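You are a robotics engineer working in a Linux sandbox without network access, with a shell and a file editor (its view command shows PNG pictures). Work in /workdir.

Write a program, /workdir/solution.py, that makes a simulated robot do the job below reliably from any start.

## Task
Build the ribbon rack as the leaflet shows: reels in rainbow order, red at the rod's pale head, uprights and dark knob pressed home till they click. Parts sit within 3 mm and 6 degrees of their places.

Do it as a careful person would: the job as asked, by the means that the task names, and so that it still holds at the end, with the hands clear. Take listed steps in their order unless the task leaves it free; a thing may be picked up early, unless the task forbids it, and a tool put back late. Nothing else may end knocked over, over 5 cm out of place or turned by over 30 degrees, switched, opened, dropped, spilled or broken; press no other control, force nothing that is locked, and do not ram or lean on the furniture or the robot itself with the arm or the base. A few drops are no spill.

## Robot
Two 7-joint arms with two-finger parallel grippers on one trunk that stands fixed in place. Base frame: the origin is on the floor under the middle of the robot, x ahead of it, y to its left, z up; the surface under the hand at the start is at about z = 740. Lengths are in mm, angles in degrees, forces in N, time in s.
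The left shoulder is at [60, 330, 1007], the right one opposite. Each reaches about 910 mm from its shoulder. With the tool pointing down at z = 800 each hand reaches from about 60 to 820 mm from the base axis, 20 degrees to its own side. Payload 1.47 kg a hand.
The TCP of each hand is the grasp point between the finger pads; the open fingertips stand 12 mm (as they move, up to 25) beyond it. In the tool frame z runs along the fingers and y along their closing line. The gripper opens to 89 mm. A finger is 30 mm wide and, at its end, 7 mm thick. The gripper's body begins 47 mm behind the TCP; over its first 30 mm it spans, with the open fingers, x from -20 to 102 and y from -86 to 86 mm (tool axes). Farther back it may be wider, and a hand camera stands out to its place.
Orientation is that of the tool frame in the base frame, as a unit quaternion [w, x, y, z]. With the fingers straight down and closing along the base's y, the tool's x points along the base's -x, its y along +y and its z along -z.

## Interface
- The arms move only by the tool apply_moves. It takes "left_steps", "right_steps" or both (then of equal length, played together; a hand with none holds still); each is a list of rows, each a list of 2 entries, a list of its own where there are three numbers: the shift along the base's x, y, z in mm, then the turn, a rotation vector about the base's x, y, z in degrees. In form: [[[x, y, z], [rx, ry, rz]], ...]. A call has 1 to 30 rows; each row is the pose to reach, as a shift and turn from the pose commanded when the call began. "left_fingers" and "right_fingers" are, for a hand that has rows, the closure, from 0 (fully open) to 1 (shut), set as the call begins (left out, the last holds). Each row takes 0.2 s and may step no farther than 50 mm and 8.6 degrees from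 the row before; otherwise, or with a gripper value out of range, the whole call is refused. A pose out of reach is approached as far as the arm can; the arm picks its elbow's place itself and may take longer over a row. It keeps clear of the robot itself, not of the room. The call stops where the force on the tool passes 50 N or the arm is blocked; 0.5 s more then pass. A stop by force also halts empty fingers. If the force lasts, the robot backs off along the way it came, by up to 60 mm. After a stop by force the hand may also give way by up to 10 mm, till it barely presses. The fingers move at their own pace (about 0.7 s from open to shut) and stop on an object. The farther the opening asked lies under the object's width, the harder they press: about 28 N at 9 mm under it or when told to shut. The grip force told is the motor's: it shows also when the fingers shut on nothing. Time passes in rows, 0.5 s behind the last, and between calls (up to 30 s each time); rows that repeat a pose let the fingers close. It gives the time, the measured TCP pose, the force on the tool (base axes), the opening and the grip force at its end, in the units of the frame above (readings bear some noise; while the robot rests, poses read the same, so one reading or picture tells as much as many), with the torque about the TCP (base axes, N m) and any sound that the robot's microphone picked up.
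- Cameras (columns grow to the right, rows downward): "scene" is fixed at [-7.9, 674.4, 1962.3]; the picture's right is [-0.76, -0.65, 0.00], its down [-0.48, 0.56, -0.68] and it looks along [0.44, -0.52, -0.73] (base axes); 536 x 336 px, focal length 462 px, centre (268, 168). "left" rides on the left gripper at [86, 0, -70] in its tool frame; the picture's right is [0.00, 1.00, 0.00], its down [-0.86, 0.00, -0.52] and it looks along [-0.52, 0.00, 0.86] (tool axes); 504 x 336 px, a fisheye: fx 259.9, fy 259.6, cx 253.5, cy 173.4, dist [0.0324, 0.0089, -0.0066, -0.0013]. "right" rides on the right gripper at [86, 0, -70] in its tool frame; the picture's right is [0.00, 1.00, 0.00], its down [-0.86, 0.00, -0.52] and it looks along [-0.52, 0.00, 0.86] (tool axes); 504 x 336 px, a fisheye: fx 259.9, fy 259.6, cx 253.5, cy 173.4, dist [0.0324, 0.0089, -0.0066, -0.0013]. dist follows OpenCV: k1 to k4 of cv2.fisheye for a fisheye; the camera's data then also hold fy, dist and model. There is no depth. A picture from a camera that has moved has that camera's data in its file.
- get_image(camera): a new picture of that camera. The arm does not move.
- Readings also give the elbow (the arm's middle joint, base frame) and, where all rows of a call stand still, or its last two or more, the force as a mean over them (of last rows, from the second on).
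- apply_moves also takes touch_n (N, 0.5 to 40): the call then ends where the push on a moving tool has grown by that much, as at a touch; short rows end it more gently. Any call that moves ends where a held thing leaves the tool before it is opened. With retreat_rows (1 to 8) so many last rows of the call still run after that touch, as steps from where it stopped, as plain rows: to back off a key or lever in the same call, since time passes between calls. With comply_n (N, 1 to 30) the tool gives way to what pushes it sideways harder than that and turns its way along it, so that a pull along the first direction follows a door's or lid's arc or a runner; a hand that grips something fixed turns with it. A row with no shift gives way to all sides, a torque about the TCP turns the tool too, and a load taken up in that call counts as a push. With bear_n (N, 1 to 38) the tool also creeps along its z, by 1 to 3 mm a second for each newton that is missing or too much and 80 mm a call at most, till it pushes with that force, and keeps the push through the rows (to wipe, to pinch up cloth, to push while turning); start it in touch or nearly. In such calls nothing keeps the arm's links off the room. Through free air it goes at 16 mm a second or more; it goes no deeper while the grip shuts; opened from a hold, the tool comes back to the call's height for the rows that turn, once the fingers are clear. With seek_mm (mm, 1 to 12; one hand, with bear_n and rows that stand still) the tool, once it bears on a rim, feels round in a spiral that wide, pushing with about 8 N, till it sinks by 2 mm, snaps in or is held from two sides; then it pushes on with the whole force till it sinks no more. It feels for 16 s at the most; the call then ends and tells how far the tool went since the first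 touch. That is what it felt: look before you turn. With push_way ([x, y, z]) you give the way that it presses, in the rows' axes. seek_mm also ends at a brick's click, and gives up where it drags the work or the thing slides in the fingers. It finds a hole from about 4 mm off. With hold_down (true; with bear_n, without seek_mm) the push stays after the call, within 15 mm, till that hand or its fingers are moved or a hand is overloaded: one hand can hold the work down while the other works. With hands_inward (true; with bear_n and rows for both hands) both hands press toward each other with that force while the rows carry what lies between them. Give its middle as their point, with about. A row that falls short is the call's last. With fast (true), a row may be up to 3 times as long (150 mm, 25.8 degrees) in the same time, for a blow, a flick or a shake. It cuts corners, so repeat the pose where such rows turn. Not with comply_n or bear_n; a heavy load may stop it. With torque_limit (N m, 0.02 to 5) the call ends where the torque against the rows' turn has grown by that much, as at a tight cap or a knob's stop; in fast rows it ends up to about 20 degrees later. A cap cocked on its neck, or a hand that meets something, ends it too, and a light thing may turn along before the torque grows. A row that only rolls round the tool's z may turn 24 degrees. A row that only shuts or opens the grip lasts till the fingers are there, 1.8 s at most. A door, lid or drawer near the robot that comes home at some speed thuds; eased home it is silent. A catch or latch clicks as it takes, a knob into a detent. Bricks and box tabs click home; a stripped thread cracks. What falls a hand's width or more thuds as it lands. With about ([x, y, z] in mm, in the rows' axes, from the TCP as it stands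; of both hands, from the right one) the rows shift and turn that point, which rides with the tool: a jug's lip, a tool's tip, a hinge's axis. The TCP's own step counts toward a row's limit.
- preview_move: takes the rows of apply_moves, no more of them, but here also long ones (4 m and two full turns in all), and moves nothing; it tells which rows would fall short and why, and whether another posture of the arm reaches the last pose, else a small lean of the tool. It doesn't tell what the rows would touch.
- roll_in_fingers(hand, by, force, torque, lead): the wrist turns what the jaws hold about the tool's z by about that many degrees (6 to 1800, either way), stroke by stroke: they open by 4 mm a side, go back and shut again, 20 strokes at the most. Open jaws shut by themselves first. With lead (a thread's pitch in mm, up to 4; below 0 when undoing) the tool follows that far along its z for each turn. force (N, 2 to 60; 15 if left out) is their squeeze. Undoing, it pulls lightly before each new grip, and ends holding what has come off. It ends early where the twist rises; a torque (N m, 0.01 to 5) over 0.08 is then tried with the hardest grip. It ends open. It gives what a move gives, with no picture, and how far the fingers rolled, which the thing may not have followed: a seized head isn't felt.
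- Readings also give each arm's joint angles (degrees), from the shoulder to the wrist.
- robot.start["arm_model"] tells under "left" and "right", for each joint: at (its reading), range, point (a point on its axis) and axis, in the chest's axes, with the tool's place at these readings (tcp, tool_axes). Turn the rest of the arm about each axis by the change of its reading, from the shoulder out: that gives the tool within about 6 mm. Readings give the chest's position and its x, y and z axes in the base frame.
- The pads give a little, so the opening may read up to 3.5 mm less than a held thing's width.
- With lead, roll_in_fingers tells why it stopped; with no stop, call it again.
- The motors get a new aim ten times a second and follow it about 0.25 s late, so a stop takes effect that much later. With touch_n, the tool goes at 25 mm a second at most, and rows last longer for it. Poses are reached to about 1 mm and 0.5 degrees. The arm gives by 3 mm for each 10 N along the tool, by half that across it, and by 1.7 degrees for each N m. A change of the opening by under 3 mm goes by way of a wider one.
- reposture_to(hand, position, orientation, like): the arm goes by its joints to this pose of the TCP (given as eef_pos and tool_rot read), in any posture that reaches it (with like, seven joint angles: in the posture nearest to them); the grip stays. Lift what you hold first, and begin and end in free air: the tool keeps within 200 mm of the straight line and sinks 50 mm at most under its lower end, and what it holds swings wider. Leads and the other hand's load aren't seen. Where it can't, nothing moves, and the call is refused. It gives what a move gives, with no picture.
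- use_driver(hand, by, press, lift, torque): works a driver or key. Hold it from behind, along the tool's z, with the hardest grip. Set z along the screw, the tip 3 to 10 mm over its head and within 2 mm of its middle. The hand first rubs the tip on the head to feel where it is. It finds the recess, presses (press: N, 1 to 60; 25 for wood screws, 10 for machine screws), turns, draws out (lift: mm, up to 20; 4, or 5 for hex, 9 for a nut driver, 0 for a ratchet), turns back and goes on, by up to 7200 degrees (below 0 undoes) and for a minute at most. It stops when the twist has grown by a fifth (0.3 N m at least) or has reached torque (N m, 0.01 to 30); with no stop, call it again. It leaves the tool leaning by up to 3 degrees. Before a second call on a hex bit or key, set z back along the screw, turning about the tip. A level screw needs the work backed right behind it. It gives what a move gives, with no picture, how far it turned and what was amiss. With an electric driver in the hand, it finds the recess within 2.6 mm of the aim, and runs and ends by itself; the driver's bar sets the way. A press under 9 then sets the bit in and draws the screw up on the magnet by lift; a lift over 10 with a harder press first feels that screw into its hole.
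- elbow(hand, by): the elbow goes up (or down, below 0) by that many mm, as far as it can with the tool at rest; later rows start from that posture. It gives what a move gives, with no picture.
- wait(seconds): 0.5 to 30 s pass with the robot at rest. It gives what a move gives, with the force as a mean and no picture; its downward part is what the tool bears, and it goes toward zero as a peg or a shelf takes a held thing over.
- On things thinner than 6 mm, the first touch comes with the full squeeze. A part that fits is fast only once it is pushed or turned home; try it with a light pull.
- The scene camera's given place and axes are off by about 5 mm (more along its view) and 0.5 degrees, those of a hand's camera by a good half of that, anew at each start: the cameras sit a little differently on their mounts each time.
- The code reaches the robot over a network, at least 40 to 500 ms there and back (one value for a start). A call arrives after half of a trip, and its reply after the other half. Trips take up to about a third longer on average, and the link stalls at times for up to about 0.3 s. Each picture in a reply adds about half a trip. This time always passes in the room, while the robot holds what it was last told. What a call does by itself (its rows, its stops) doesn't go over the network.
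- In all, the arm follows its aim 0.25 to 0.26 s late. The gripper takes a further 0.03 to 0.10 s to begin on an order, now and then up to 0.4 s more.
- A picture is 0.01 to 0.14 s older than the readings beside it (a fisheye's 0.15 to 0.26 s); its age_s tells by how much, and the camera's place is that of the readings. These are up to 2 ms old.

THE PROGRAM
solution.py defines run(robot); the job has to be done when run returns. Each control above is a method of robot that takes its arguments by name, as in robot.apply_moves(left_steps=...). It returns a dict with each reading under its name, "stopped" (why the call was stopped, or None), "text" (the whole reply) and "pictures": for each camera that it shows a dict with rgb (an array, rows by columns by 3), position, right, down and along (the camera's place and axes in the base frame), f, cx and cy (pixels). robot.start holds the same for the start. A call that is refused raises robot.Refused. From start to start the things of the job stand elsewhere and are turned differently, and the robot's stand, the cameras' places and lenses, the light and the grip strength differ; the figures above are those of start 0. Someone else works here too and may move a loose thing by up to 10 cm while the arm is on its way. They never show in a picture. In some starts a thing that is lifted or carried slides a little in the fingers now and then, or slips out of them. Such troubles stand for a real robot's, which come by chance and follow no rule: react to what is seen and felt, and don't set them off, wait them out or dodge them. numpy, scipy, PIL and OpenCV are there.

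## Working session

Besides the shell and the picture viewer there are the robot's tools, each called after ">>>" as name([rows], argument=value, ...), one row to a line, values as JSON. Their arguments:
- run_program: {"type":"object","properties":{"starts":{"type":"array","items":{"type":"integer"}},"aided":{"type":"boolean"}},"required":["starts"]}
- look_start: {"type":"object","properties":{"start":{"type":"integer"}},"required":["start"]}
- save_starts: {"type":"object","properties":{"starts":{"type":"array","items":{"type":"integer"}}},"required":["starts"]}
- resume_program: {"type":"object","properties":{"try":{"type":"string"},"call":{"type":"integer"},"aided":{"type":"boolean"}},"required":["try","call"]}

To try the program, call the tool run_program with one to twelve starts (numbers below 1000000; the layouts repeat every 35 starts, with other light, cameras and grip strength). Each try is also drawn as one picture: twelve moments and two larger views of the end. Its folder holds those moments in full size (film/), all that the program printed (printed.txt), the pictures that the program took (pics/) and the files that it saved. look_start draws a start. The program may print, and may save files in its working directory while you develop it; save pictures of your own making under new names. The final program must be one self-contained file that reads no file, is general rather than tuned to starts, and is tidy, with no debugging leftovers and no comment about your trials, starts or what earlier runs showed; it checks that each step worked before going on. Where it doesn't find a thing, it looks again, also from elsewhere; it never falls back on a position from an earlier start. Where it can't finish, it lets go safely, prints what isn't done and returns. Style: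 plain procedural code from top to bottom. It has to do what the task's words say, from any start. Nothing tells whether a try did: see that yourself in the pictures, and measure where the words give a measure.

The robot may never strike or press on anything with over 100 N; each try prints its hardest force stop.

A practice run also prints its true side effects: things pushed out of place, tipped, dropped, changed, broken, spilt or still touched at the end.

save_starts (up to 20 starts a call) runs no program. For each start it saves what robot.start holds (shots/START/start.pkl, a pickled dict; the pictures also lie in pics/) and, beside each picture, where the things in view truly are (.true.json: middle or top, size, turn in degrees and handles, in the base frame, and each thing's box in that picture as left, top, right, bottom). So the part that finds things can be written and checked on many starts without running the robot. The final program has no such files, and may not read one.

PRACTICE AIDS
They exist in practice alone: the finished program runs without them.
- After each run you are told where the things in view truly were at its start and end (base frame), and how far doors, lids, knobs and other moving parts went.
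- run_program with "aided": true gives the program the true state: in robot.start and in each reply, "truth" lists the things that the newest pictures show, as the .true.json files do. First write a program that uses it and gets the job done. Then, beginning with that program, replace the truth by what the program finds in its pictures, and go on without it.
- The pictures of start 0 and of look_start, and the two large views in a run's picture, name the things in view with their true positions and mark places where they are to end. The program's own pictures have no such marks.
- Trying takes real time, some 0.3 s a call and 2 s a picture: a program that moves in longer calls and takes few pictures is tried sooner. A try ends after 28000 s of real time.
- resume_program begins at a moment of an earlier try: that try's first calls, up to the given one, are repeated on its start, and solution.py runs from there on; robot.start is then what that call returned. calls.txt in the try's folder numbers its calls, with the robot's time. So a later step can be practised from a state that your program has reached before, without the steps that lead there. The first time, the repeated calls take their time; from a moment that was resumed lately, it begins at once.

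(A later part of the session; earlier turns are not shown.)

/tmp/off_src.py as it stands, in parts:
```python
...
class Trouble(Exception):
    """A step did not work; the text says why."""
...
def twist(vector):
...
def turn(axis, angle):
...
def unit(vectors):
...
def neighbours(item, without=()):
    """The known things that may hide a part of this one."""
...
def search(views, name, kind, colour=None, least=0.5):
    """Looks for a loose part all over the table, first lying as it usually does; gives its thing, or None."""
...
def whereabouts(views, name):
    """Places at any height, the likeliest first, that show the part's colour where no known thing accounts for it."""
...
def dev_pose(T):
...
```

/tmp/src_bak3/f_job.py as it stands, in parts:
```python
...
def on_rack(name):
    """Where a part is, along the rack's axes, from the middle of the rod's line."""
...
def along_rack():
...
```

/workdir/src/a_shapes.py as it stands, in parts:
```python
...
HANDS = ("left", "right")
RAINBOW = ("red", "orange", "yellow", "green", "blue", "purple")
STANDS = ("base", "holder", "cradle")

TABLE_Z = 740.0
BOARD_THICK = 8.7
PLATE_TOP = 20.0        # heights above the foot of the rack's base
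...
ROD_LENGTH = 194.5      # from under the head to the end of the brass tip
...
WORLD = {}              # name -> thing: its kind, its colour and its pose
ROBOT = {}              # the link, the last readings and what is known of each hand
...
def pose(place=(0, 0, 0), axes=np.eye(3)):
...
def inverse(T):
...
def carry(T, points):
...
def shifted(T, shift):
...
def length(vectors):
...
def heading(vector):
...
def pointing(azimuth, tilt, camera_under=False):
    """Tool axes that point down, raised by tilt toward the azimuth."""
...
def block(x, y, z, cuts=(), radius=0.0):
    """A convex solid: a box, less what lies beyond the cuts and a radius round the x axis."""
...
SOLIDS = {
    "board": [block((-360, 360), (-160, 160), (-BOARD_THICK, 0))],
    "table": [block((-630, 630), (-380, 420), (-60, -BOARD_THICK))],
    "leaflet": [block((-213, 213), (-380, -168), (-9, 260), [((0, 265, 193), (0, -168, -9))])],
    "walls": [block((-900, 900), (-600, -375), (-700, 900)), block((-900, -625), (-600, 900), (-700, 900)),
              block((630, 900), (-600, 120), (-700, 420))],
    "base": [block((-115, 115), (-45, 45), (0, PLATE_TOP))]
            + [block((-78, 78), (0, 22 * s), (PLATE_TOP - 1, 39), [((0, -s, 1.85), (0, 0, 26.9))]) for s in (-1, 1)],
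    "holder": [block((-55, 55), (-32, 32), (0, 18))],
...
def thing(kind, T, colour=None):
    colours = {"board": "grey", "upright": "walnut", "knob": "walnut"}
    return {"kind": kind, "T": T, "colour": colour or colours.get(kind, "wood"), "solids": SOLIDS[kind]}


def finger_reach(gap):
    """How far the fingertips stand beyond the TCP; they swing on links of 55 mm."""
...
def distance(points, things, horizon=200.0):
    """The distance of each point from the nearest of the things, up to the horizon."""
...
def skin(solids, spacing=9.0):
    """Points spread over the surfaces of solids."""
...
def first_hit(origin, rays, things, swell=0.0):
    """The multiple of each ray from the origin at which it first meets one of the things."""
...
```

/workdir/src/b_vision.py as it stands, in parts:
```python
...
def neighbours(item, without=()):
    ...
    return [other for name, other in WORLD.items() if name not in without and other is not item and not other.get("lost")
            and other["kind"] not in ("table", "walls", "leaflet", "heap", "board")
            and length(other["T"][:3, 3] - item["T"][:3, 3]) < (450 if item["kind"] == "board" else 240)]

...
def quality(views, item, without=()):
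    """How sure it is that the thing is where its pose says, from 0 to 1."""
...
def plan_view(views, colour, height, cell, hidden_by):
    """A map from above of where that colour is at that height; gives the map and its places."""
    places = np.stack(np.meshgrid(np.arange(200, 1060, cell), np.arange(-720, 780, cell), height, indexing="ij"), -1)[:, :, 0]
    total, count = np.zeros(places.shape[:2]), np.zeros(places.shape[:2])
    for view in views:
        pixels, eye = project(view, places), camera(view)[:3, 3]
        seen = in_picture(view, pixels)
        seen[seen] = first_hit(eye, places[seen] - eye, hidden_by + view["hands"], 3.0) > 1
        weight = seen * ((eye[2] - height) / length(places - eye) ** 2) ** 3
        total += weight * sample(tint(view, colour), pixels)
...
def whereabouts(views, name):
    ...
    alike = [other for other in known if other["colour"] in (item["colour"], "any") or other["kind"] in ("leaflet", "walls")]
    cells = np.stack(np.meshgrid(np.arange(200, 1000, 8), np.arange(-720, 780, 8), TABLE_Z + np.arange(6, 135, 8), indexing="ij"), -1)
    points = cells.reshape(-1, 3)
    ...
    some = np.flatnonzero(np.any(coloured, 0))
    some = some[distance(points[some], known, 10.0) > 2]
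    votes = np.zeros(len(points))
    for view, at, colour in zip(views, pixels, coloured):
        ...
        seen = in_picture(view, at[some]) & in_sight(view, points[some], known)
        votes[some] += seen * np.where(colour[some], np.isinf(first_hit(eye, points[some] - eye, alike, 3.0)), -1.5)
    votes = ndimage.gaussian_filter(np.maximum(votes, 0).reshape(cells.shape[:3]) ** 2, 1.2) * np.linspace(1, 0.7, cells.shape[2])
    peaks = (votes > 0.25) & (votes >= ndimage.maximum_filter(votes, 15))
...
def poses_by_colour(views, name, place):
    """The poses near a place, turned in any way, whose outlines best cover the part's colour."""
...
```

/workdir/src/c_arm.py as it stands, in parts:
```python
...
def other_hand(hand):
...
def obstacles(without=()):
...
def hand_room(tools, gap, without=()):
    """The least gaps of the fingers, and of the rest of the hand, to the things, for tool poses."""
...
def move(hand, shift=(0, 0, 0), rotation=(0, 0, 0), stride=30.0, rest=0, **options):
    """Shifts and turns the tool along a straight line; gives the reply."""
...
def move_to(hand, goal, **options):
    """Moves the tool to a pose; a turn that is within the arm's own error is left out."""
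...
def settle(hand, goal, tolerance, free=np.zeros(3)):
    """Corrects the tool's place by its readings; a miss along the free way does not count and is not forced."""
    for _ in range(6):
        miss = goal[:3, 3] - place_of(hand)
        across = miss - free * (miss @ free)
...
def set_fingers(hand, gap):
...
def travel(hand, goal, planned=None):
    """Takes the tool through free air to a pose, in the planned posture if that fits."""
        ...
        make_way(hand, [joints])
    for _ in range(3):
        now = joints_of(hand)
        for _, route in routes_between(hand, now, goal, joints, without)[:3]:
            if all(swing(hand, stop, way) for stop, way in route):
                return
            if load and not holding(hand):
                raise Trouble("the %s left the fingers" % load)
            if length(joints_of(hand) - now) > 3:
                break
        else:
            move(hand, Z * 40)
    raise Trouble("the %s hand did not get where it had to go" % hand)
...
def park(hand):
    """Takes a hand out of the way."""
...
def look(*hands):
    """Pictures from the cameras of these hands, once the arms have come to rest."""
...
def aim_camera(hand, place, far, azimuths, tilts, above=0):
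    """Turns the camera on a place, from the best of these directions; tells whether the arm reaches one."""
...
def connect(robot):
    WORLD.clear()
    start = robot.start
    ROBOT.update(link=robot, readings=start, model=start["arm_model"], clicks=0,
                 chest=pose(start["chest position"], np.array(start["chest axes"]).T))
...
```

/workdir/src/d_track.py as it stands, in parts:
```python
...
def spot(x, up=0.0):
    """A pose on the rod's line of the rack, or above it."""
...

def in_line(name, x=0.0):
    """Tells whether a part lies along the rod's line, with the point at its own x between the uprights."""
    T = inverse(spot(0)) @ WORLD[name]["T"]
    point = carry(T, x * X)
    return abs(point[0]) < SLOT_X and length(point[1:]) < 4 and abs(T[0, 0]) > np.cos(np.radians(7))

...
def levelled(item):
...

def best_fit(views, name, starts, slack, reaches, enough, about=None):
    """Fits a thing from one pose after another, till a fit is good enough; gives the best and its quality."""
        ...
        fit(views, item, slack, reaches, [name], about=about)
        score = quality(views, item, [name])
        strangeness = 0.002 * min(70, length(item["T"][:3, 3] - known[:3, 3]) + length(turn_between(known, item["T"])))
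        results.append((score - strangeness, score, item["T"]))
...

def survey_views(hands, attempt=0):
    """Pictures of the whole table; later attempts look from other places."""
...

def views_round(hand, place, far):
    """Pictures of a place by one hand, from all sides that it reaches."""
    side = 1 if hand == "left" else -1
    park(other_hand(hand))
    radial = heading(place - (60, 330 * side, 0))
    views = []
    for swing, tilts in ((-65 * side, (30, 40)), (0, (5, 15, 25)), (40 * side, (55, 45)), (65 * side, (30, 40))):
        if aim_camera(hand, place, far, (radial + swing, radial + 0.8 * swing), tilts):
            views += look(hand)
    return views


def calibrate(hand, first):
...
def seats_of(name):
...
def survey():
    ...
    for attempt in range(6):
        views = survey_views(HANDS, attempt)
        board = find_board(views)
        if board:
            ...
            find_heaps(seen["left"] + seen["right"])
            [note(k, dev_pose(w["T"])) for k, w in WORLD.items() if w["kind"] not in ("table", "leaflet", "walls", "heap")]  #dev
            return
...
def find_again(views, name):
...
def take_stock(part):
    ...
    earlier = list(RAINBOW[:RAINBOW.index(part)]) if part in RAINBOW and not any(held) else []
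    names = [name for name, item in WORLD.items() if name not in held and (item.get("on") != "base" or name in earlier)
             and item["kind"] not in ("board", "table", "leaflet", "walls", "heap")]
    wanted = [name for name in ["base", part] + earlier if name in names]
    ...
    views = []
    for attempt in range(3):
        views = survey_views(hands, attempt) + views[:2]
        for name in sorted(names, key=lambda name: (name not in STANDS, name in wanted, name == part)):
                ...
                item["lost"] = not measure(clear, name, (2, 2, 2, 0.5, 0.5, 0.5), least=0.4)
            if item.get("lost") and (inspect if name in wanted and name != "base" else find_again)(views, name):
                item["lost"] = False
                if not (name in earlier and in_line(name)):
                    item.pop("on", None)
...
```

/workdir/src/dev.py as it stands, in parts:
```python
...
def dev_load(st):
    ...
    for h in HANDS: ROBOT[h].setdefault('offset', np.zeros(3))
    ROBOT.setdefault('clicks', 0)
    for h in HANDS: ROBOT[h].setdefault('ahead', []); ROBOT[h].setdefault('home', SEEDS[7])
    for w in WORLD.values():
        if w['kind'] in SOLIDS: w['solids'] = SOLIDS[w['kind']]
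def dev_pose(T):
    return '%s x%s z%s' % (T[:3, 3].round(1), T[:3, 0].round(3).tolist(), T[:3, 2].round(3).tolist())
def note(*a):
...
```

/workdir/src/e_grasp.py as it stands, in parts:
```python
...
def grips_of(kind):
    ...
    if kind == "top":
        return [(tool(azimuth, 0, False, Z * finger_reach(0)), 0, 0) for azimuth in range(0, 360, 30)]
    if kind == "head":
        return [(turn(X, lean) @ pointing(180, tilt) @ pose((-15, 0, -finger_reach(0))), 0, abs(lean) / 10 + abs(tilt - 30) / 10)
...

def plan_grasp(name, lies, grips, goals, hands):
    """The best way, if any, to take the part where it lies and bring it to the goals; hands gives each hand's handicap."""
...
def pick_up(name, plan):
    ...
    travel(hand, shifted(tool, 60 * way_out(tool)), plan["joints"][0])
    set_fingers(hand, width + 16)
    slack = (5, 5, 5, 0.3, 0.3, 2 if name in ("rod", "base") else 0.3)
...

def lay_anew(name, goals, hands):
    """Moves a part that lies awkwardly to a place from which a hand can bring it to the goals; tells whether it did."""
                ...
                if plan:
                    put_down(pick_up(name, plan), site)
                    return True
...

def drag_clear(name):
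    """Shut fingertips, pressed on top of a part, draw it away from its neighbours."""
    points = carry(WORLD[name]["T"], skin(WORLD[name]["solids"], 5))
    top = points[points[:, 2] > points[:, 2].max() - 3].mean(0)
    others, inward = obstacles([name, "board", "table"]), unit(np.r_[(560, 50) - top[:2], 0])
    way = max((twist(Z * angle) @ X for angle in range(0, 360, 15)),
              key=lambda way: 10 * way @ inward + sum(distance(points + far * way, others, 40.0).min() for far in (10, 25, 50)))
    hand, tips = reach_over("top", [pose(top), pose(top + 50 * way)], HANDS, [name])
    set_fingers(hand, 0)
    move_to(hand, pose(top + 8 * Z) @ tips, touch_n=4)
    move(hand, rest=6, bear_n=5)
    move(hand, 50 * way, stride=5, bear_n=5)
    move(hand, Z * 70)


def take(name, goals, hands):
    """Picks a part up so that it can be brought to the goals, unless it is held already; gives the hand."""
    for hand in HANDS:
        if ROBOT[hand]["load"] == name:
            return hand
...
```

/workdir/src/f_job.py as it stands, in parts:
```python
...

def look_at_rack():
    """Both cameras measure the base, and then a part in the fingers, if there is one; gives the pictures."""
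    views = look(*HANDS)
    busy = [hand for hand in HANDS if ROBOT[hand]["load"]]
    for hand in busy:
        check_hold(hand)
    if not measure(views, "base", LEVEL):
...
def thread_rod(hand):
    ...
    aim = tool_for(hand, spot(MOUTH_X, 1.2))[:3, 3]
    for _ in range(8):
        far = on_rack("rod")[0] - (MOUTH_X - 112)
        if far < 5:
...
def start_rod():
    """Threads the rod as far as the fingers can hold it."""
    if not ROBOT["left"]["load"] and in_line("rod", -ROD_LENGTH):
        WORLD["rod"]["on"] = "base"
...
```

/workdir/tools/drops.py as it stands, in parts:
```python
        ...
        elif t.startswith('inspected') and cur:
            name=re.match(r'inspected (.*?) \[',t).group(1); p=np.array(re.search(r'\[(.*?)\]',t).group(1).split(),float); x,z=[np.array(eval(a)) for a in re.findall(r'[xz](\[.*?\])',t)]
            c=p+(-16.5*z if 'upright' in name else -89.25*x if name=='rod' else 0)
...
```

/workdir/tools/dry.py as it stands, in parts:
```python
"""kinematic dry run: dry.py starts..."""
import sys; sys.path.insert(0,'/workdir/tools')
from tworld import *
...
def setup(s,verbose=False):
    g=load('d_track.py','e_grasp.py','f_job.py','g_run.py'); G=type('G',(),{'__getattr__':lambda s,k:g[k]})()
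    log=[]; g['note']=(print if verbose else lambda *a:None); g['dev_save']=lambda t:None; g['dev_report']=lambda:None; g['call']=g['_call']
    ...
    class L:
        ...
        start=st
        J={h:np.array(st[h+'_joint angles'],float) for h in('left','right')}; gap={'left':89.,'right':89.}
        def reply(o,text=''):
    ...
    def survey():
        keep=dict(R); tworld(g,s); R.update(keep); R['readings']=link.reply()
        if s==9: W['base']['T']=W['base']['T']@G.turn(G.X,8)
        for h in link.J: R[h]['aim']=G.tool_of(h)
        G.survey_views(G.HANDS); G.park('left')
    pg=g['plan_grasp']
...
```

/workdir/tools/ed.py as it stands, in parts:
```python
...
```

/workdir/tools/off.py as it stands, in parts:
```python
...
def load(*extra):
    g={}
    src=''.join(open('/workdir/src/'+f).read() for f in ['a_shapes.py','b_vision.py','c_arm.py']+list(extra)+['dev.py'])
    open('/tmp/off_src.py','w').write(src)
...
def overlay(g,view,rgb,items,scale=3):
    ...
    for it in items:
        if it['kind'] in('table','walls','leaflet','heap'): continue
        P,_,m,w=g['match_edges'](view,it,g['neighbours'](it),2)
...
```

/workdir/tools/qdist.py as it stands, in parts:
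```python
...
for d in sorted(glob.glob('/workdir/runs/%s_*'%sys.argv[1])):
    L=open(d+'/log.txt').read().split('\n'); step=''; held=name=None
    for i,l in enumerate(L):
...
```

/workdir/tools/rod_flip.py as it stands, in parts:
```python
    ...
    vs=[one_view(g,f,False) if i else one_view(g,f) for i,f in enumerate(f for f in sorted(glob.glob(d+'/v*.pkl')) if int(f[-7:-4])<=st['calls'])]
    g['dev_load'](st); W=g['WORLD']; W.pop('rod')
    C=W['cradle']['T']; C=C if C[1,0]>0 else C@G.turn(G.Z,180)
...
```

View /workdir/v/a.png

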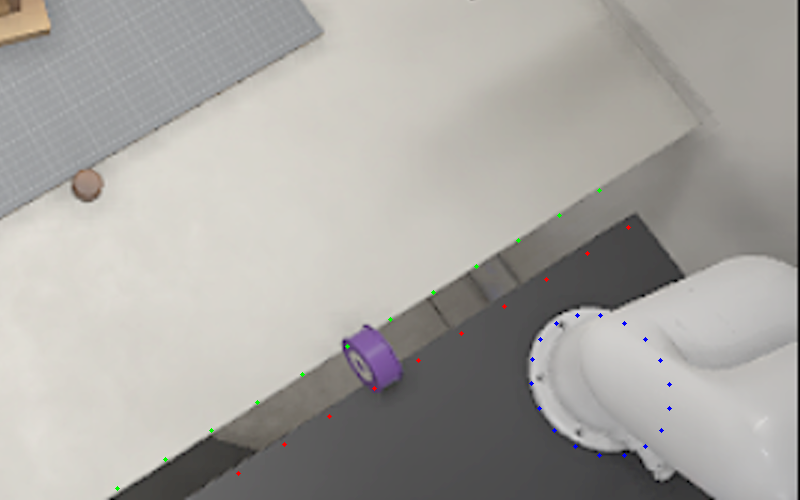

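```bash
cd /workdir; cp -r src /tmp/src_bak4; cp solution.py /tmp/solution_022.py; cat > /tmp/e1.py <<'EOF'
import sys; sys.path.insert(0,'/workdir/tools')
from ed import *
sub('a_shapes.py','''STANDS = ("base", "holder", "cradle")
''','''STANDS = ("base", "holder", "cradle")
SETTING = ("board", "table", "leaflet", "walls", "trunk", "heap")
''')
sub('a_shapes.py','''    "base": [block((-115, 115), (-45, 45), (0, PLATE_TOP))]
''','''    "trunk": [block((-200, 160), (-465, 465), (-60, 0))] + [block((0, 120), (270 * s, 390 * s), (0, 320)) for s in (-1, 1)],
    "base": [block((-115, 115), (-45, 45), (0, PLATE_TOP))]
''')
sub('b_vision.py','''            and other["kind"] not in ("table", "walls", "leaflet", "heap", "board")
            and length(''','''            and other["kind"] not in SETTING and length(''')
sub('b_vision.py','np.arange(200, 1060, cell)','np.arange(-16, 1060, cell)')
sub('b_vision.py','np.arange(200, 1000, 8), np.arange(-720, 780, 8)','np.arange(-16, 1000, 8), np.arange(-720, 780, 8)')
sub('c_arm.py','''    WORLD.clear()
''','''    WORLD.clear()
    WORLD["trunk"] = thing("trunk", pose(Z * TABLE_Z))
''')
sub('a_shapes.py','''colours = {"board": "grey", "upright"''','''colours = {"board": "grey", "trunk": "grey", "upright"''')
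sub('d_track.py','''if w["kind"] not in ("table", "leaflet", "walls", "heap")]  #dev''','''if w["kind"] not in SETTING[1:]]  #dev''')
sub('d_track.py','''    names = [name for name, item in WORLD.items() if name not in held and (item.get("on") != "base" or name in earlier)
             and item["kind"] not in ("board", "table", "leaflet", "walls", "heap")]''','''    names = [name for name, item in WORLD.items()
             if name not in held and item["kind"] not in SETTING and (item.get("on") != "base" or name in earlier)]''')
sub('d_track.py','''    for attempt in range(3):
        views = survey_views(hands, attempt) + views[:2]''','''    for outlook in (0, 3, 1, 2):
        views = survey_views(hands, outlook) + views[:2]''')
func('d_track.py','survey_views','''
def survey_views(hands, outlook):
    """Pictures of the whole table from one of three places; the fourth looks at the table's near edge."""
    ahead, aside, tilt = ((500, 230, 28), (560, 330, 22), (430, 150, 36), (340, 170, 8))[outlook]
    for hand in hands:
        travel(hand, shifted(pointing(0, tilt), (ahead, 20 + aside * (1 if hand == "left" else -1), 1080)))
    return look(*hands)
''')
sub('d_track.py','''        views = survey_views(HANDS, attempt)
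        board =''','''        views = survey_views(HANDS, attempt % 3)
        board =''')
sub('d_track.py','''        views = survey_views(HANDS, attempt)
    raise''','''        views = survey_views(HANDS, attempt % 3)
    raise''')
func('d_track.py','views_round','''
def views_round(hand, place, far):
    """Up to four pictures of a place by one hand, from the sides that it reaches."""
    side = 1 if hand == "left" else -1
    park(other_hand(hand))
    radial = heading(place - (60, 330 * side, 0))
    views = []
    for swing, tilts in ((-65, (30, 40)), (0, (5, 15, 25)), (40, (55, 45)), (65, (30, 40)), (50, (0, 10)), (-50, (0, 10)), (0, (-10,))):
        if len(views) < 4 and aim_camera(hand, place, far, (radial + side * swing, radial + 0.8 * side * swing), tilts):
            views += look(hand)
    return views
''')
sub('d_track.py','''        score = quality(views, item, [name])
        strangeness''','''        score = 0.0 if item.get("lost") and buried(name, item["T"]) else quality(views, item, [name])
        strangeness''')
sub('d_track.py','''def best_fit(''','''def buried(name, T):
    """Tells whether a part at that pose would lie for a good deal inside other things."""
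    points = carry(T, skin(WORLD[name]["solids"], 6))
    solid = [item for key, item in WORLD.items() if key != name and item["kind"] != "heap" and not item.get("lost")]
    if name == "rod" and in_line(name, -ROD_LENGTH, T):
        return False
    return (distance(points, solid, 10.0) < -2.5).mean() > 0.25 or distance(points.mean(0)[None], solid)[0] < 0


def best_fit(''')
sub('d_track.py','''def in_line(name, x=0.0):
    """Tells whether a part lies along the rod's line, with the point at its own x between the uprights."""
    T = inverse(spot(0)) @ WORLD[name]["T"]
    point = carry(T, x * X)
''','''def in_line(T, x=0.0):
    """Tells whether a pose lies along the rod's line, with the point at its own x between the uprights."""
    T = inverse(spot(0)) @ T
    point = carry(T, x * X)
''')
sub('d_track.py','in_line(name, -ROD_LENGTH, T)','in_line(T, -ROD_LENGTH)')
sub('d_track.py','in_line(name))','in_line(item["T"]))')
sub('f_job.py','in_line("rod", -ROD_LENGTH)','in_line(WORLD["rod"]["T"], -ROD_LENGTH)')
sub('e_grasp.py','''        return [(tool(azimuth, 0, False, Z * finger_reach(0)), 0, 0) for azimuth in range(0, 360, 30)]
''','''        return [(pointing(azimuth, tilt) @ pose((15 * (tilt > 0), 0, -finger_reach(0))), 0, tilt / 5)
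                for azimuth in range(0, 360, 30) for tilt in (0, 20, 40)]
''')
sub('dev.py','''    ROBOT.setdefault('clicks', 0)
''','''    ROBOT.setdefault('clicks', 0); WORLD.setdefault("trunk", thing("trunk", pose(Z * TABLE_Z)))
''')
EOF
python3 /tmp/e1.py; sed -i "s/G.survey_views(G.HANDS)/G.survey_views(G.HANDS,0)/" tools/dry.py; sed -i "s/in('table','walls','leaflet','heap')/in('table','walls','leaflet','heap','trunk')/" tools/off.py; grep -n '"walls"\|"table"\|"heap"' src/[b-g]_*.py | cut -c1-190
```

```text
src/b_vision.py:301:                 if key != name and not other.get("lost") and other["kind"] not in ("board", "table", "heap")]
src/b_vision.py:319:    known = [other for other in WORLD.values() if other is not item and not other.get("lost") and other["kind"] not in ("board", "table")]
src/b_vision.py:320:    alike = [other for other in known if other["colour"] in (item["colour"], "any") or other["kind"] in ("leaflet", "walls")]
src/b_vision.py:360:    for kind in ("table", "leaflet", "walls"):
src/b_vision.py:377:    known = [item for item in WORLD.values() if item["kind"] not in ("board", "table", "heap")]
src/b_vision.py:386:        looks += seen & np.isinf(first_hit(eye, points - eye, [item for item in known if item["kind"] != "walls"], 8.0))
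src/b_vision.py:394:            WORLD["heap %d" % side] = {"kind": "heap", "T": board, "colour": "any", "solids": solids}
src/d_track.py:51:    solid = [item for key, item in WORLD.items() if key != name and item["kind"] != "heap" and not item.get("lost")]
src/e_grasp.py:55:    soft = [name for name, item in WORLD.items() if item["kind"] == "heap"]
src/e_grasp.py:59:        loose = hand_room(tools, gap, without + soft + ["board", "table", *STANDS])[0]
src/e_grasp.py:135:    others = obstacles([name, "board", "table"])
src/e_grasp.py:175:    others, inward = obstacles([name, "board", "table"]), unit(np.r_[(560, 50) - top[:2], 0])
```

```bash
cd /workdir; grep -c "thread" runs/019_*/log.txt runs/018_*/log.txt | tr '\n' ' ' | sed 's/runs\///g; s/\/log.txt//g'; cat > /tmp/e2.py <<'EOF'
import sys; sys.path.insert(0,'/workdir/tools')
from ed import *
func('e_grasp.py','lay_anew','''
def rests_of(kind):
    """The poses in which a part can be laid down, to be held along y at the origin; each with its width there."""
    flat = turn(Y, 90)
    if kind == "reel":
        return [(pose((0, 0, 12.5)) @ flat, 56)]
    if kind == "knob":
        return [(pose((0, 0, 9)) @ flat, 30), (pose((0, 0, 15)) @ turn(Z, 180), 30)]
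    if kind == "upright":
        return [(pose((-15, 0, 6)) @ inverse(flat), 42), (pose((-15, 0, 21)) @ turn(Z, 90) @ turn(X, -90), 12)]
    return [(pose((-46, 0, 14.9)) @ turn(Z, 180) @ turn(Y, -3.1), 10)]


def lay_anew(name, goals, hands):
    """Moves a part that lies awkwardly to a place from which a hand can bring it to the goals; tells whether it did."""
    kind = WORLD[name]["kind"]
    for azimuth in (180, -90) if kind == "rod" else (-90, 0, 180):
        for rest, width in rests_of(kind):
            reach, grips = finger_reach(width), []
            for side, tilt in ((0, 0), (0, 22), (0, 45), (180, 22), (180, 45)):
                sin, cos = np.sin(np.radians(tilt)), np.cos(np.radians(tilt))
                for back, lift in ((0, 0), (17, 0), (0, 4)):
                    place = ((11 - reach - back) * sin, 0, reach * cos + 15 * sin + 2.5 + lift)
                    grips += [(inverse(rest) @ turn(Z, side) @ shifted(pointing(0, tilt, under), place), width, tilt / 10 + back / 5 + lift)
                              for under in (False, True)]
            sites = [site for _, site in free_places(name, [turn(Z, azimuth) @ rest], (530, 80))[:24:6]]
            site = next((site for site in sites if plan_grasp(name, site, grips_of(kind), goals, hands)), None)
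            plan = site is not None and plan_grasp(name, WORLD[name]["T"], grips, [site], {"left": 0, "right": 0})
            if plan:
                put_down(pick_up(name, plan), site)
                return True
    return False
''')
func('e_grasp.py','drag_clear','''
def drag_clear(name):
    """Shut fingertips, pressed on top of a part, draw it away from its neighbours."""
    points = carry(WORLD[name]["T"], skin(WORLD[name]["solids"], 5))
    top = points[points[:, 2] > points[:, 2].max() - 3].mean(0)
    others, inward = obstacles([name, "board", "table"]), unit(np.r_[(560, 50) - top[:2], 0])

    def gain(shift):
        rooms = [distance(points + share * shift, others, 40.0).min() for share in (0.2, 0.5, 1)]
        return sum(rooms) + shift @ inward / 5 - 1000 * (hand_room([shifted(pointing(0, 0), top + shift + Z * finger_reach(0))], 0, [name])[0][0] < 1)

    shift = max((twist(Z * angle) @ X * far for angle in range(0, 360, 15) for far in (25, 50)), key=gain)
    hand, tips = reach_over("top", [pose(top), pose(top + shift), pose(top + 70 * Z)], HANDS, [name])
    set_fingers(hand, 0)
    move_to(hand, pose(top + 8 * Z) @ tips, touch_n=4)
    move(hand, rest=6, bear_n=5, push_way=[0, 0, -1])
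    move(hand, shift, stride=5, bear_n=5, push_way=[0, 0, -1])
    move(hand, Z * 70)
''')
sub('f_job.py','''    for _ in range(8):
        far = on_rack("rod")[0] - (MOUTH_X - 112)''','''    for _ in range(6):
        far = on_rack("rod")[0] - (MOUTH_X - 112)''')
sub('f_job.py','''    look_at_rack()
    line_up(hand, spot(MOUTH_X + 4, 1), along_rack())
    if not thread_rod(hand):
        move(hand, along_rack() * (MOUTH_X + 15 - on_rack("rod")[0]), stride=10)
        raise Trouble("the rod does not go through the holes")
''','''    for _ in range(3):
        look_at_rack()
        line_up(hand, spot(min(MOUTH_X, on_rack("rod")[0]) + 4, 1), along_rack())
        if thread_rod(hand):
            break
    else:
        move(hand, along_rack() * (MOUTH_X + 15 - on_rack("rod")[0]), stride=10, touch_n=8)
        look_at_rack()
        if on_rack("rod")[0] > MOUTH_X + 5:
            raise Trouble("the rod does not go through the holes")
''')
EOF
python3 /tmp/e2.py
cat > tools/replan.py <<'EOF'
"""replan.py rundir viewnumber name : the pose as inspected in the log after that view; tries plan / relay / drag offline"""
import sys; sys.path.insert(0,'/workdir/tools')
from dry import *
import re
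d,n,name=sys.argv[1],int(sys.argv[2]),sys.argv[3]
s=int(d.split('start')[1])%35
g,link,S,log=setup(s); G=type('G',(),{'__getattr__':lambda s,k:g[k]})()
g['connect'](link); p=pickle.load(open('/workdir/runs/%s/v%03d.pkl'%(d,n),'rb')); g['dev_load'](p['state']); W=g['WORLD']
link.J={h:np.array(p['state']['readings'][h+'_joint angles'],float) for h in link.J}; g['ROBOT']['readings']=link.reply()
g['plan_grasp']=g['plan_grasp'].__closure__[[i for i,n in enumerate(g['plan_grasp'].__code__.co_freevars) if n=='pg'][0]].cell_contents
if len(sys.argv)>4: T=eval(sys.argv[4],g)
else:
    l=[l for l in open('/workdir/runs/%s/log.txt'%d) if l.startswith('[%d] inspected'%n)][0]
    pp=np.array(re.search(r'\] .*?\[(.*?)\]',l).group(1).split(),float); x,z=[np.array(eval(a)) for a in re.findall(r'[xz](\[.*?\])',l)]
    T=G.pose(pp,Rotation.from_matrix(np.array([x,np.cross(z,x),z]).T).as_matrix())
W[name].update(T=T,lost=False); spot=G.spot
jobs={'reel':([spot(4,75),spot(14)],{'right':0}),'knob':([spot(G.KNOB_X-25),spot(G.KNOB_X)],{'right':0}),'upright':([spot(-85,65),spot(-85)],{'left':0,'right':25}),'rod':([spot(G.MOUTH_X+15),spot(G.MOUTH_X-112)],{'left':0})}
goals,hands=jobs[W[name]['kind']]
g['put_down']=lambda h,site:print('site',G.dev_pose(site)); g['pick_up']=lambda n,p:print('relay',p['hand'],round(p['cost']),p['width'],G.dev_pose(p['tool']))
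t=time.time(); pl=G.plan_grasp(name,T,G.grips_of(W[name]['kind']),goals,hands); print(d,name,'direct',pl and (pl['cost'],G.dev_pose(pl['tool'])))
if not pl and not G.lay_anew(name,goals,hands):
    g['move']=lambda h,*a,**k:print('move',h,a,k); g['move_to']=lambda h,T,**k:print('to',G.dev_pose(T)); g['set_fingers']=lambda*a:0
    try: G.drag_clear(name)
    except G.Trouble as e: print('drag',e)
print('%.0f s'%(time.time()-t))
EOF
export OMP_NUM_THREADS=1 OPENBLAS_NUM_THREADS=1
(python3 tools/replan.py 021_start61 95 "upright 1"; python3 tools/replan.py 021_start64 93 "upright 2") > /tmp/o1 2>&1 &
(python3 tools/replan.py 021_start65 595 blue "pose((47,179,768))@turn(Z,68)"; python3 tools/replan.py 021_start65 595 blue "pose((179,-156,760))@turn(Z,90)";python3 tools/replan.py 021_start65 595 blue "pose((179,0,760))@turn(Z,90)"; python3 tools/replan.py 021_start65 595 blue "pose((179,200,760))@turn(Z,90)") > /tmp/o2 2>&1; wait; echo; cat /tmp/o1 /tmp/o2
```

```text
019_start35:4 019_start36:4 019_start37:5 019_start38:3 019_start40:4 019_start43:0 019_start44:4 019_start45:5 019_start47:4 019_start51:4 019_start54:4 019_start55:4 018_start11:4 018_start13:4 018_start14:4 018_start15:4 018_start17:4 018_start18:4 018_start29:4 018_start4:4 018_start6:4 018_start7:4 
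021_start61 upright 1 direct None
relay left 12 12 [762.1  46.7 779.3] x[-0.922, -0.006, -0.388] z[0.387, 0.018, -0.922]
site [528.2  90.6 769.7] x[-0.0, 1.0, -0.0] z[-1.0, -0.0, 0.0]
12 s
021_start64 upright 2 direct None
to [778.8 229.2 797.3] x[0.94, 0.0, 0.342] z[0.342, 0.0, -0.94]
move left () {'rest': 6, 'bear_n': 5, 'push_way': [0, 0, -1]}
move left (array([-12.94, -48.3 ,   0.  ]),) {'stride': 5, 'bear_n': 5, 'push_way': [0, 0, -1]}
move left (array([ 0.,  0., 70.]),) {}
34 s
021_start65 blue direct (np.float64(25.163136769356335), '[ 41.2 164.6 776. ] x[-0.287, -0.71, -0.643] z[0.241, 0.596, -0.766]')
3 s
021_start65 blue direct (np.float64(32.80331481028589), '[ 179.  -140.5  768. ] x[0.0, 0.766, -0.643] z[-0.0, -0.643, -0.766]')
6 s
021_start65 blue direct (np.float64(31.959224863964568), '[179.   15.5 768. ] x[0.0, 0.766, -0.643] z[-0.0, -0.643, -0.766]')
6 s
021_start65 blue direct (np.float64(34.491724303000666), '[179.  184.5 768. ] x[-0.0, -0.766, -0.643] z[0.0, 0.643, -0.766]')
6 s
```

```bash
cd /workdir; grep "inspect \|found again" runs/021_start67/log.txt | sed -n 5,12p | cut -c1-200; grep "inspect rod\|found again rod" runs/021_start63/log.txt | head -8 | cut -c1-200;  grep "inspect rod\|found again rod" runs/021_start66/log.txt | head -8 | cut -c1-200
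cat > tools/refind.py <<'EOF'
"""refind.py rundir name views... : find_again and whereabouts on those views"""
import sys; sys.path.insert(0,'/workdir/tools')
from off import *
import numpy as np
g=load('d_track.py'); g['note']=lambda*a:print(*a); G=type('G',(),{'__getattr__':lambda s,k:g[k]})()
d,name=sys.argv[1:3]; views=[one_view(g,'/workdir/runs/%s/v%03d.pkl'%(d,int(n))) for n in sys.argv[3:]]
W=g['WORLD']; W[name].update(lost=True,T=G.pose())
NAME={'knob':'walnut end knob','rod':'ribbon rod'}; want=NAME.get(name,'walnut upright' if 'upright' in name else name+' ribbon reel')
print('truth',[(a['centre'],a.get('yaw'),a.get('tilt')) for a in views[-1]['p']['truth'] if a['name']==want])
t=time.time(); print(np.array(G.whereabouts(views,name)).tolist(),time.time()-t)
sf=g['settle_fit']
def settle_fit(v,item,w):
    p=item['T'][:3,3].copy(); q=sf(v,item,w); print('  try',p.round(),'->',G.dev_pose(item['T']),'%.2f'%q); return q
g['settle_fit']=settle_fit
print(G.find_again(views,name),time.time()-t)
EOF
ls runs/021_start67/v1[3-5]*; ls runs/021_start63/v3[7-9]*
```

```text
[146] inspect upright 1 [[616.0, 72.0, 778.0], [672.0, 160.0, 786.0], [696.0, 55.0, 862.0]]
[178] inspect upright 1 [[616.0, -8.0, 778.0], [616.0, 80.0, 778.0], [664.0, 133.0, 752.0]]
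[211] inspect upright 1 [[616.0, 0.0, 778.0], [552.0, 304.0, 834.0], [663.0, 132.0, 743.0]]
[254] inspect upright 1 [[568.0, 312.0, 770.0], [440.0, 8.0, 746.0], [663.0, 132.0, 743.0]]
[299] inspect upright 1 [[568.0, 304.0, 762.0], [663.0, 132.0, 743.0]]
[332] inspect upright 1 [[616.0, 56.0, 786.0], [672.0, 160.0, 786.0], [663.0, 132.0, 743.0]]
[364] inspect upright 1 [[616.0, 16.0, 778.0], [552.0, 312.0, 810.0], [661.0, 133.0, 756.0]]
[410] inspect upright 1 [[616.0, 24.0, 786.0], [552.0, 312.0, 810.0], [658.0, 132.0, 745.0]]
[387] found again rod [667.9 152.8 776.8] x[0.341, 0.94, 0.017] z[-0.007, -0.016, 1.0]
[387] inspect rod [[648.0, 97.0, 776.0], [704.0, 200.0, 746.0], [739.0, 295.0, 813.0]]
[429] found again rod [663.3 -34.5 761.2] x[-0.349, -0.937, -0.025] z[-0.027, -0.017, 1.0]
[429] inspect rod [[684.0, 21.0, 763.0], [712.0, 208.0, 746.0], [739.0, 295.0, 813.0]]
[449] found again rod [667.  153.1 776.2] x[0.271, 0.954, 0.126] z[-0.039, -0.119, 0.992]
[449] inspect rod [[651.0, 96.0, 769.0], [704.0, 200.0, 746.0], [684.0, 23.0, 760.0]]
[469] found again rod [615.4   5.9 767.9] x[-0.377, -0.925, 0.053] z[0.02, 0.049, 0.999]
[469] inspect rod [[638.0, 61.0, 765.0], [704.0, 200.0, 746.0], [689.0, 24.0, 764.0]]
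[333] found again rod [699.3 129.7 769.7] x[0.009, 1.0, -0.016] z[-0.005, 0.016, 1.0]
[333] inspect rod [[699.0, 70.0, 771.0], [592.0, 328.0, 762.0], [632.0, 232.0, 746.0], [724.0, 292.0, 853.0]]
[353] found again rod [685.4 -32.8 773.3] x[-0.048, -0.998, 0.048] z[0.002, 0.048, 0.999]
[353] inspect rod [[688.0, 27.0, 770.0], [592.0, 328.0, 754.0], [632.0, 232.0, 746.0], [700.0, 84.0, 773.0]]
[380] inspect rod [[584.0, 328.0, 762.0], [648.0, 192.0, 746.0], [686.0, 12.0, 752.0]]
runs/021_start67/v130.pkl
runs/021_start67/v145.pkl
runs/021_start67/v146.pkl
runs/021_start67/v150.pkl
runs/021_start67/v153.pkl
runs/021_start67/v156.pkl
runs/021_start67/v159.pkl
runs/021_start63/v386.pkl
runs/021_start63/v387.pkl
runs/021_start63/v391.pkl
runs/021_start63/v394.pkl
runs/021_start63/v397.pkl
```

```bash
cd /workdir; export OMP_NUM_THREADS=1 OPENBLAS_NUM_THREADS=1; python3 tools/refind.py 021_start67 "upright 1" 145 146 > /tmp/o1 2>&1 & python3 tools/refind.py 021_start63 rod 386 387 > /tmp/o2 2>&1; wait; cat /tmp/o1 /tmp/o2 | cut -c1-170; python3 - <<'EOF'
import sys; sys.path.insert(0,'/workdir/tools')
from off import *
import cv2,numpy as np
g=load(); ims=[]
for d,n,c in(('021_start67',145,'walnut'),('021_start67',146,'walnut'),('021_start63',386,'wood'),('021_start63',387,'wood')):
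    v=one_view(g,'/workdir/runs/%s/v%03d.pkl'%(d,n)); im=v['rgb'][:,:,::-1].copy(); m=g['tint'](v,c)>0; im2=im.copy(); im2[m]=(255,0,255)
    ims.append(cv2.resize(np.hstack([im[:220],im2[:220]]),None,fx=1.4,fy=1.4))
cv2.imwrite('/workdir/v/a.png',np.vstack(ims))
EOF
```

```text
truth [([663.0, 135.0, 792.0], 90.0, 0), ([788.0, 56.0, 786.0], -89.0, 175)]
[[616.0, 72.0, 778.0], [672.0, 160.0, 786.0], [552.0, 304.0, 818.0]] 0.4174072742462158
  try [866. 651. 761.] -> [860.4 648.8 755.1] x[0.0, 1.0, 0.001] z[1.0, -0.0, 0.002] 0.09
  try [833. 651. 761.] -> [827.2 649.  755.1] x[-0.003, -1.0, -0.002] z[-1.0, 0.003, 0.002] 0.08
  try [782.  57. 770.] -> [786.5  51.2 769.2] x[-0.377, -0.899, -0.224] z[-0.926, 0.369, 0.076] 0.43
  try [800.  45. 761.] -> [801.1  54.4 759.3] x[0.408, 0.912, -0.052] z[0.887, -0.409, -0.215] 0.24
False 5.623667478561401
truth [([772.0, 252.0, 755.0], -53.0, 90)]
[[704.0, 200.0, 746.0]] 0.9966623783111572
  try [674. 174. 764.] -> [674.  174.  763.6] x[0.374, 0.926, 0.054] z[-0.02, -0.05, 0.999] 0.00
  try [608.  -3. 764.] -> [608.   -3.  763.6] x[-0.309, -0.95, 0.054] z[0.017, 0.051, 0.999] 0.00
  try [659. 156. 764.] -> [667.9 152.8 776.8] x[0.341, 0.94, 0.017] z[-0.007, -0.016, 1.0] 0.50
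  try [746. 666. 755.] -> [744.8 662.8 751.2] x[-0.999, -0.016, 0.038] z[0.038, -0.0, 0.999] 0.09
found again rod [667.9 152.8 776.8] x[0.341, 0.94, 0.017] z[-0.007, -0.016, 1.0]
True 4.406354904174805
```

View /workdir/v/a.png

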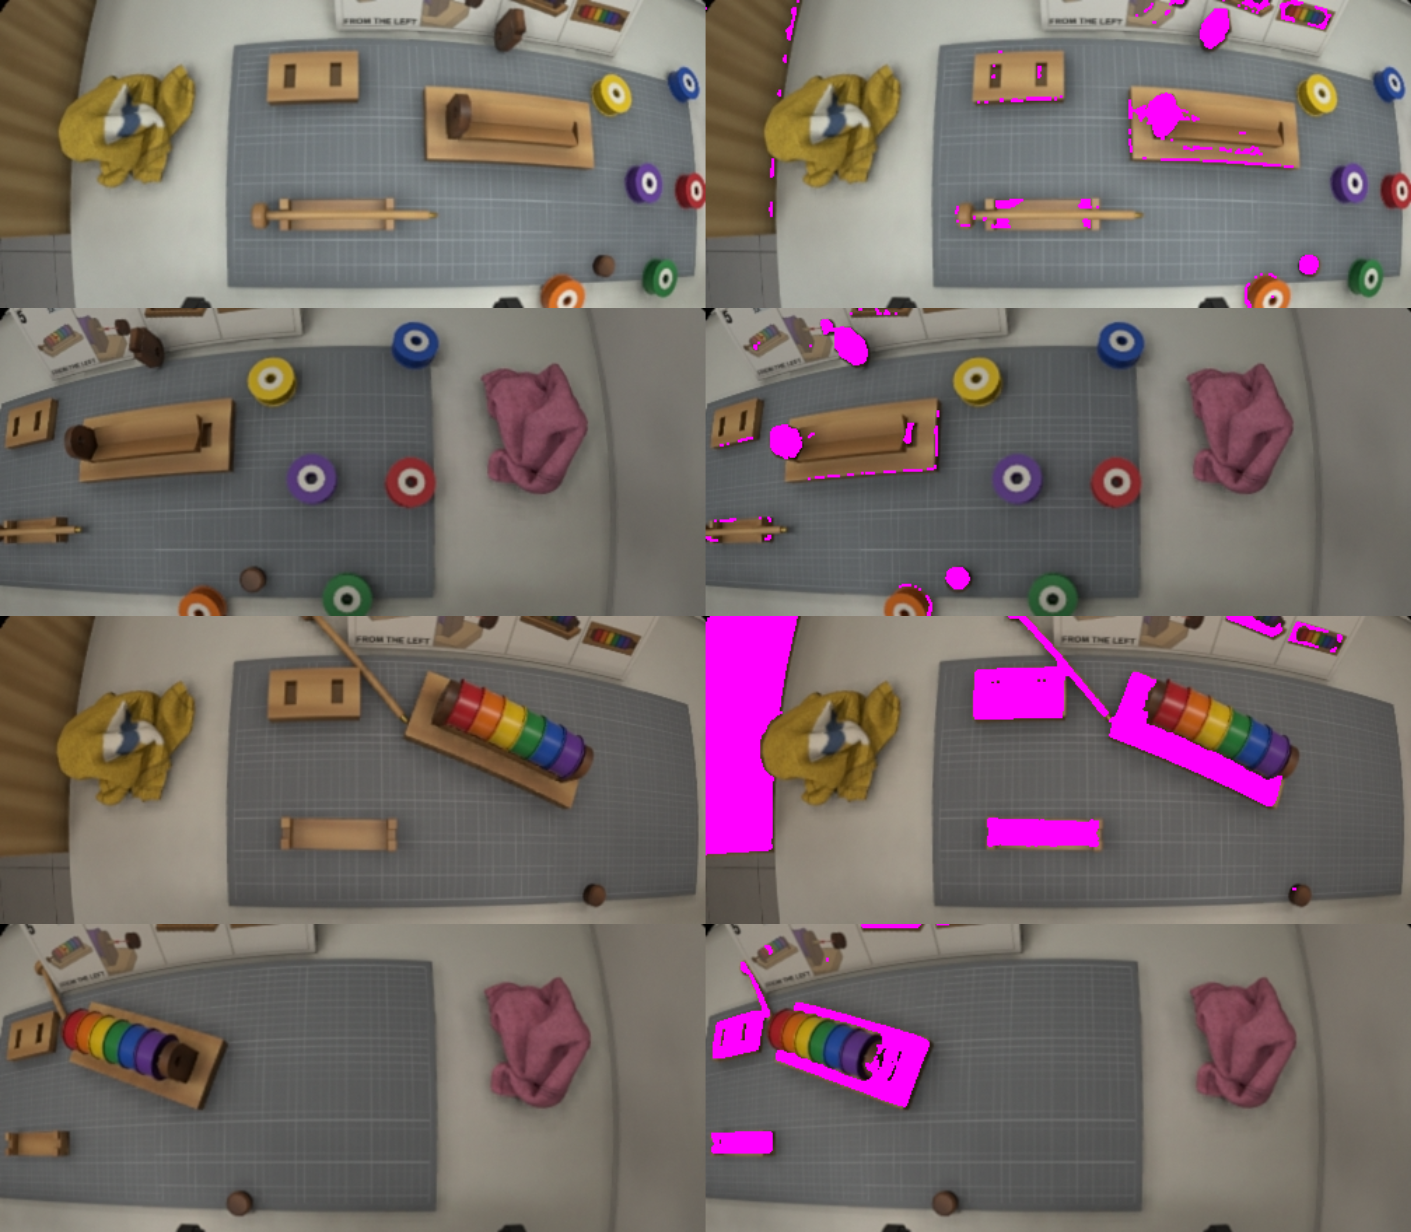

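```bash
cd /workdir; cat > /tmp/e3.py <<'EOF'
import sys; sys.path.insert(0,'/workdir/tools')
from ed import *
sub('b_vision.py','''    total, count = np.zeros(places.shape[:2]), np.zeros(places.shape[:2])
''','''    total, count = np.zeros(places.shape[:2]), np.zeros(places.shape[:2])
    alike = [item for item in hidden_by if item["colour"] == colour]
''')
sub('b_vision.py','''        seen[seen] = first_hit(eye, places[seen] - eye, hidden_by + view["hands"], 3.0) > 1
''','''        rays = places[seen] - eye
        seen[seen] = (first_hit(eye, rays, hidden_by + view["hands"], 3.0) > 1) & np.isinf(first_hit(eye, rays, alike, 3.0))
''')
sub('a_shapes.py','''    colours = {"board": "grey", "trunk": "grey", "upright": "walnut", "knob": "walnut"}
    return {"kind": kind, "T": T, "colour": colour or colours.get(kind, "wood"), "solids": SOLIDS[kind]}''','''    colour = colour or ("grey" if kind in SETTING else "walnut" if kind in ("upright", "knob") else "wood")
    return {"kind": kind, "T": T, "colour": colour, "solids": SOLIDS[kind]}''')
sub('b_vision.py','''    alike = [other for other in known if other["colour"] in (item["colour"], "any") or other["kind"] in ("leaflet", "walls")]
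''','''    alike = [other for other in known if other["colour"] in (item["colour"], "any") or other["kind"] == "walls"]
''')
sub('b_vision.py','''    some = some[distance(points[some], known, 10.0) > 2]
''','''    some = some[(distance(points[some], known, 10.0) > 2) & (distance(points[some], [WORLD["leaflet"]]) > 12)]
''')
sub('b_vision.py','''        votes[some] += seen * np.where(colour[some], np.isinf(first_hit(eye, points[some] - eye, alike, 3.0)), -1.5)
''','''        own, printed = (np.isfinite(first_hit(eye, points[some] - eye, things, 3.0)) for things in (alike, [WORLD["leaflet"]]))
        votes[some] += seen * np.where(colour[some], ~own * (1 - 0.4 * printed), -1.5)
''')
func('d_track.py','inspect','''
def inspect(views, name, tried):
    """Looks closely at untried places where a lost part seems to be; it may lean or lie on something. Tells whether it is found."""
    def untried(place):
        return all(length(place - other) > 35 for other in tried)

    item = WORLD[name]
    guesses = [item.setdefault("last", item["T"])] + (seats_of(name)[1] if item["kind"] in ("upright", "rod") else [])
    middle, places = skin(item["solids"]).mean(0), list(filter(untried, whereabouts(views, name)))[:2]
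    if find_again(views, name):
        guesses.append(item["T"])
        places.insert(0, carry(item["T"], middle))
    places.append(carry(guesses[0], middle))
    note('inspect', name, np.array(places).round().tolist())  #dev
    item["T"] = pose()
    hands = [hand for hand in HANDS if not ROBOT[hand]["load"]]
    for place in filter(untried, places):
        tried.append(place)
        close = []
        for hand in hands if place[1] > 40 else hands[::-1]:
            close += views_round(hand, place, 240) if len(close) < 3 else []
        if len(close) > 1:
            starts = [T for T in guesses if length(carry(T, middle) - place) < 110] + poses_by_colour(close, name, place)
            T, score = best_fit(close, name, starts, (8, 8, 8, 8, 8, 8), (8, 6, 4, 3, 2, 1.5), 0.85)
            starts = [T] + [T @ pose(sign * 4 * axis) for axis in (X, Y, Z) for sign in (1, -1)]
            T, score = best_fit(close, name, starts, (8, 8, 8, 8, 8, 8), (4, 3, 2, 1.5, 1.5), 0.75)
            if score > 0.55:
                item["T"] = levelled(dict(item, T=T))
                del item["last"]
                note('inspected', name, dev_pose(item["T"]))  #dev
                return True
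    return False
''')
sub('d_track.py','''    views = []
    for outlook in''','''    views, tried = [], {name: [] for name in wanted if name != "base"}
    for outlook in''')
sub('d_track.py','''(inspect if name in wanted and name != "base" else find_again)(views, name):''','''(inspect(views, name, tried[name]) if name in tried else find_again(views, name)):''')
sub('dev.py','''        if w['kind'] in SOLIDS: w['solids'] = SOLIDS[w['kind']]
''','''        if w['kind'] in SOLIDS: w['solids'] = SOLIDS[w['kind']]
        if w['kind'] in SETTING[:-1]: w['colour'] = 'grey'
''')
sub('e_grasp.py','''        rooms = [distance(points + share * shift, others, 40.0).min() for share in (0.2, 0.5, 1)]
        return sum(rooms) + shift @ inward / 5 - 1000 * (hand_room([shifted(pointing(0, 0), top + shift + Z * finger_reach(0))], 0, [name])[0][0] < 1)
''','''        rooms = [distance(points + share * shift, others, 40.0).min() for share in (0.2, 0.5, 1)]
        return sum(rooms) + shift @ inward / 5 - 10 * max(0, 20 - distance(top[None] + shift + 20 * Z, others)[0])
''')
EOF
python3 /tmp/e3.py; export OMP_NUM_THREADS=1 OPENBLAS_NUM_THREADS=1; python3 tools/refind.py 021_start67 "upright 1" 145 146 > /tmp/o1 2>&1 & python3 tools/refind.py 021_start63 rod 386 387 > /tmp/o2 2>&1; wait; cat /tmp/o1 /tmp/o2 | cut -c1-170;  python3 tools/refind.py 021_start66 rod 332 333 | cut -c1-170; python3 tools/refind.py 021_start62 red 102 103 | cut -c1-170; ls runs/021_start65/v2[56]*;
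```

```text
truth [([663.0, 135.0, 792.0], 90.0, 0), ([788.0, 56.0, 786.0], -89.0, 175)]
[[616.0, 72.0, 778.0], [672.0, 160.0, 786.0], [552.0, 304.0, 818.0]] 0.4427499771118164
  try [866. 651. 761.] -> [860.4 648.8 755.1] x[0.0, 1.0, 0.001] z[1.0, -0.0, 0.002] 0.09
  try [833. 651. 761.] -> [827.2 649.  755.1] x[-0.003, -1.0, -0.002] z[-1.0, 0.003, 0.002] 0.08
  try [782.  57. 770.] -> [786.5  51.2 769.2] x[-0.377, -0.899, -0.224] z[-0.926, 0.369, 0.076] 0.43
  try [800.  45. 761.] -> [801.1  54.4 759.3] x[0.408, 0.912, -0.052] z[0.887, -0.409, -0.215] 0.24
False 6.64299464225769
truth [([772.0, 252.0, 755.0], -53.0, 90)]
[[704.0, 200.0, 746.0]] 0.9966294765472412
  try [746. 666. 755.] -> [744.8 662.8 751.2] x[-0.999, -0.016, 0.038] z[0.038, -0.0, 0.999] 0.09
  try [875. 666. 755.] -> [873.3 670.3 757.8] x[0.999, -0.013, 0.042] z[-0.042, -0.0, 0.999] 0.17
  try [716. 672. 755.] -> [717.6 673.4 757. ] x[-0.996, 0.067, 0.052] z[0.052, -0.004, 0.999] 0.11
  try [911. 672. 755.] -> [916.9 672.6 758.3] x[0.996, 0.069, 0.047] z[-0.047, -0.003, 0.999] 0.13
False 5.028620004653931
truth [([625.0, 237.0, 759.0], -148.0, 93)]
[[592.0, 328.0, 762.0], [632.0, 232.0, 746.0]] 1.0452547073364258
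  try [872. 666. 755.] -> [871.5 669.4 758. ] x[0.999, -0.014, 0.04] z[-0.04, -0.0, 0.999] 0.19
  try [743. 666. 755.] -> [743.4 662.2 751.5] x[-0.999, -0.015, 0.039] z[0.039, -0.0, 0.999] 0.09
  try [590. 321. 764.] -> [588.7 320.3 761.9] x[-0.404, 0.914, 0.045] z[0.017, -0.042, 0.999] 0.69
  try [710. 672. 755.] -> [710.3 673.9 756.8] x[-0.996, 0.067, 0.052] z[0.052, -0.004, 0.999] 0.10
found again rod [588.7 320.3 761.9] x[-0.404, 0.914, 0.045] z[0.017, -0.042, 0.999]
True 4.709597826004028
truth [([169.0, 358.0, 749.0], -71.0, 36)]
[[192.0, 376.0, 746.0]] 0.29244112968444824
False 4.111696481704712
runs/021_start65/v254.pkl
runs/021_start65/v255.pkl
runs/021_start65/v265.pkl
runs/021_start65/v266.pkl
```

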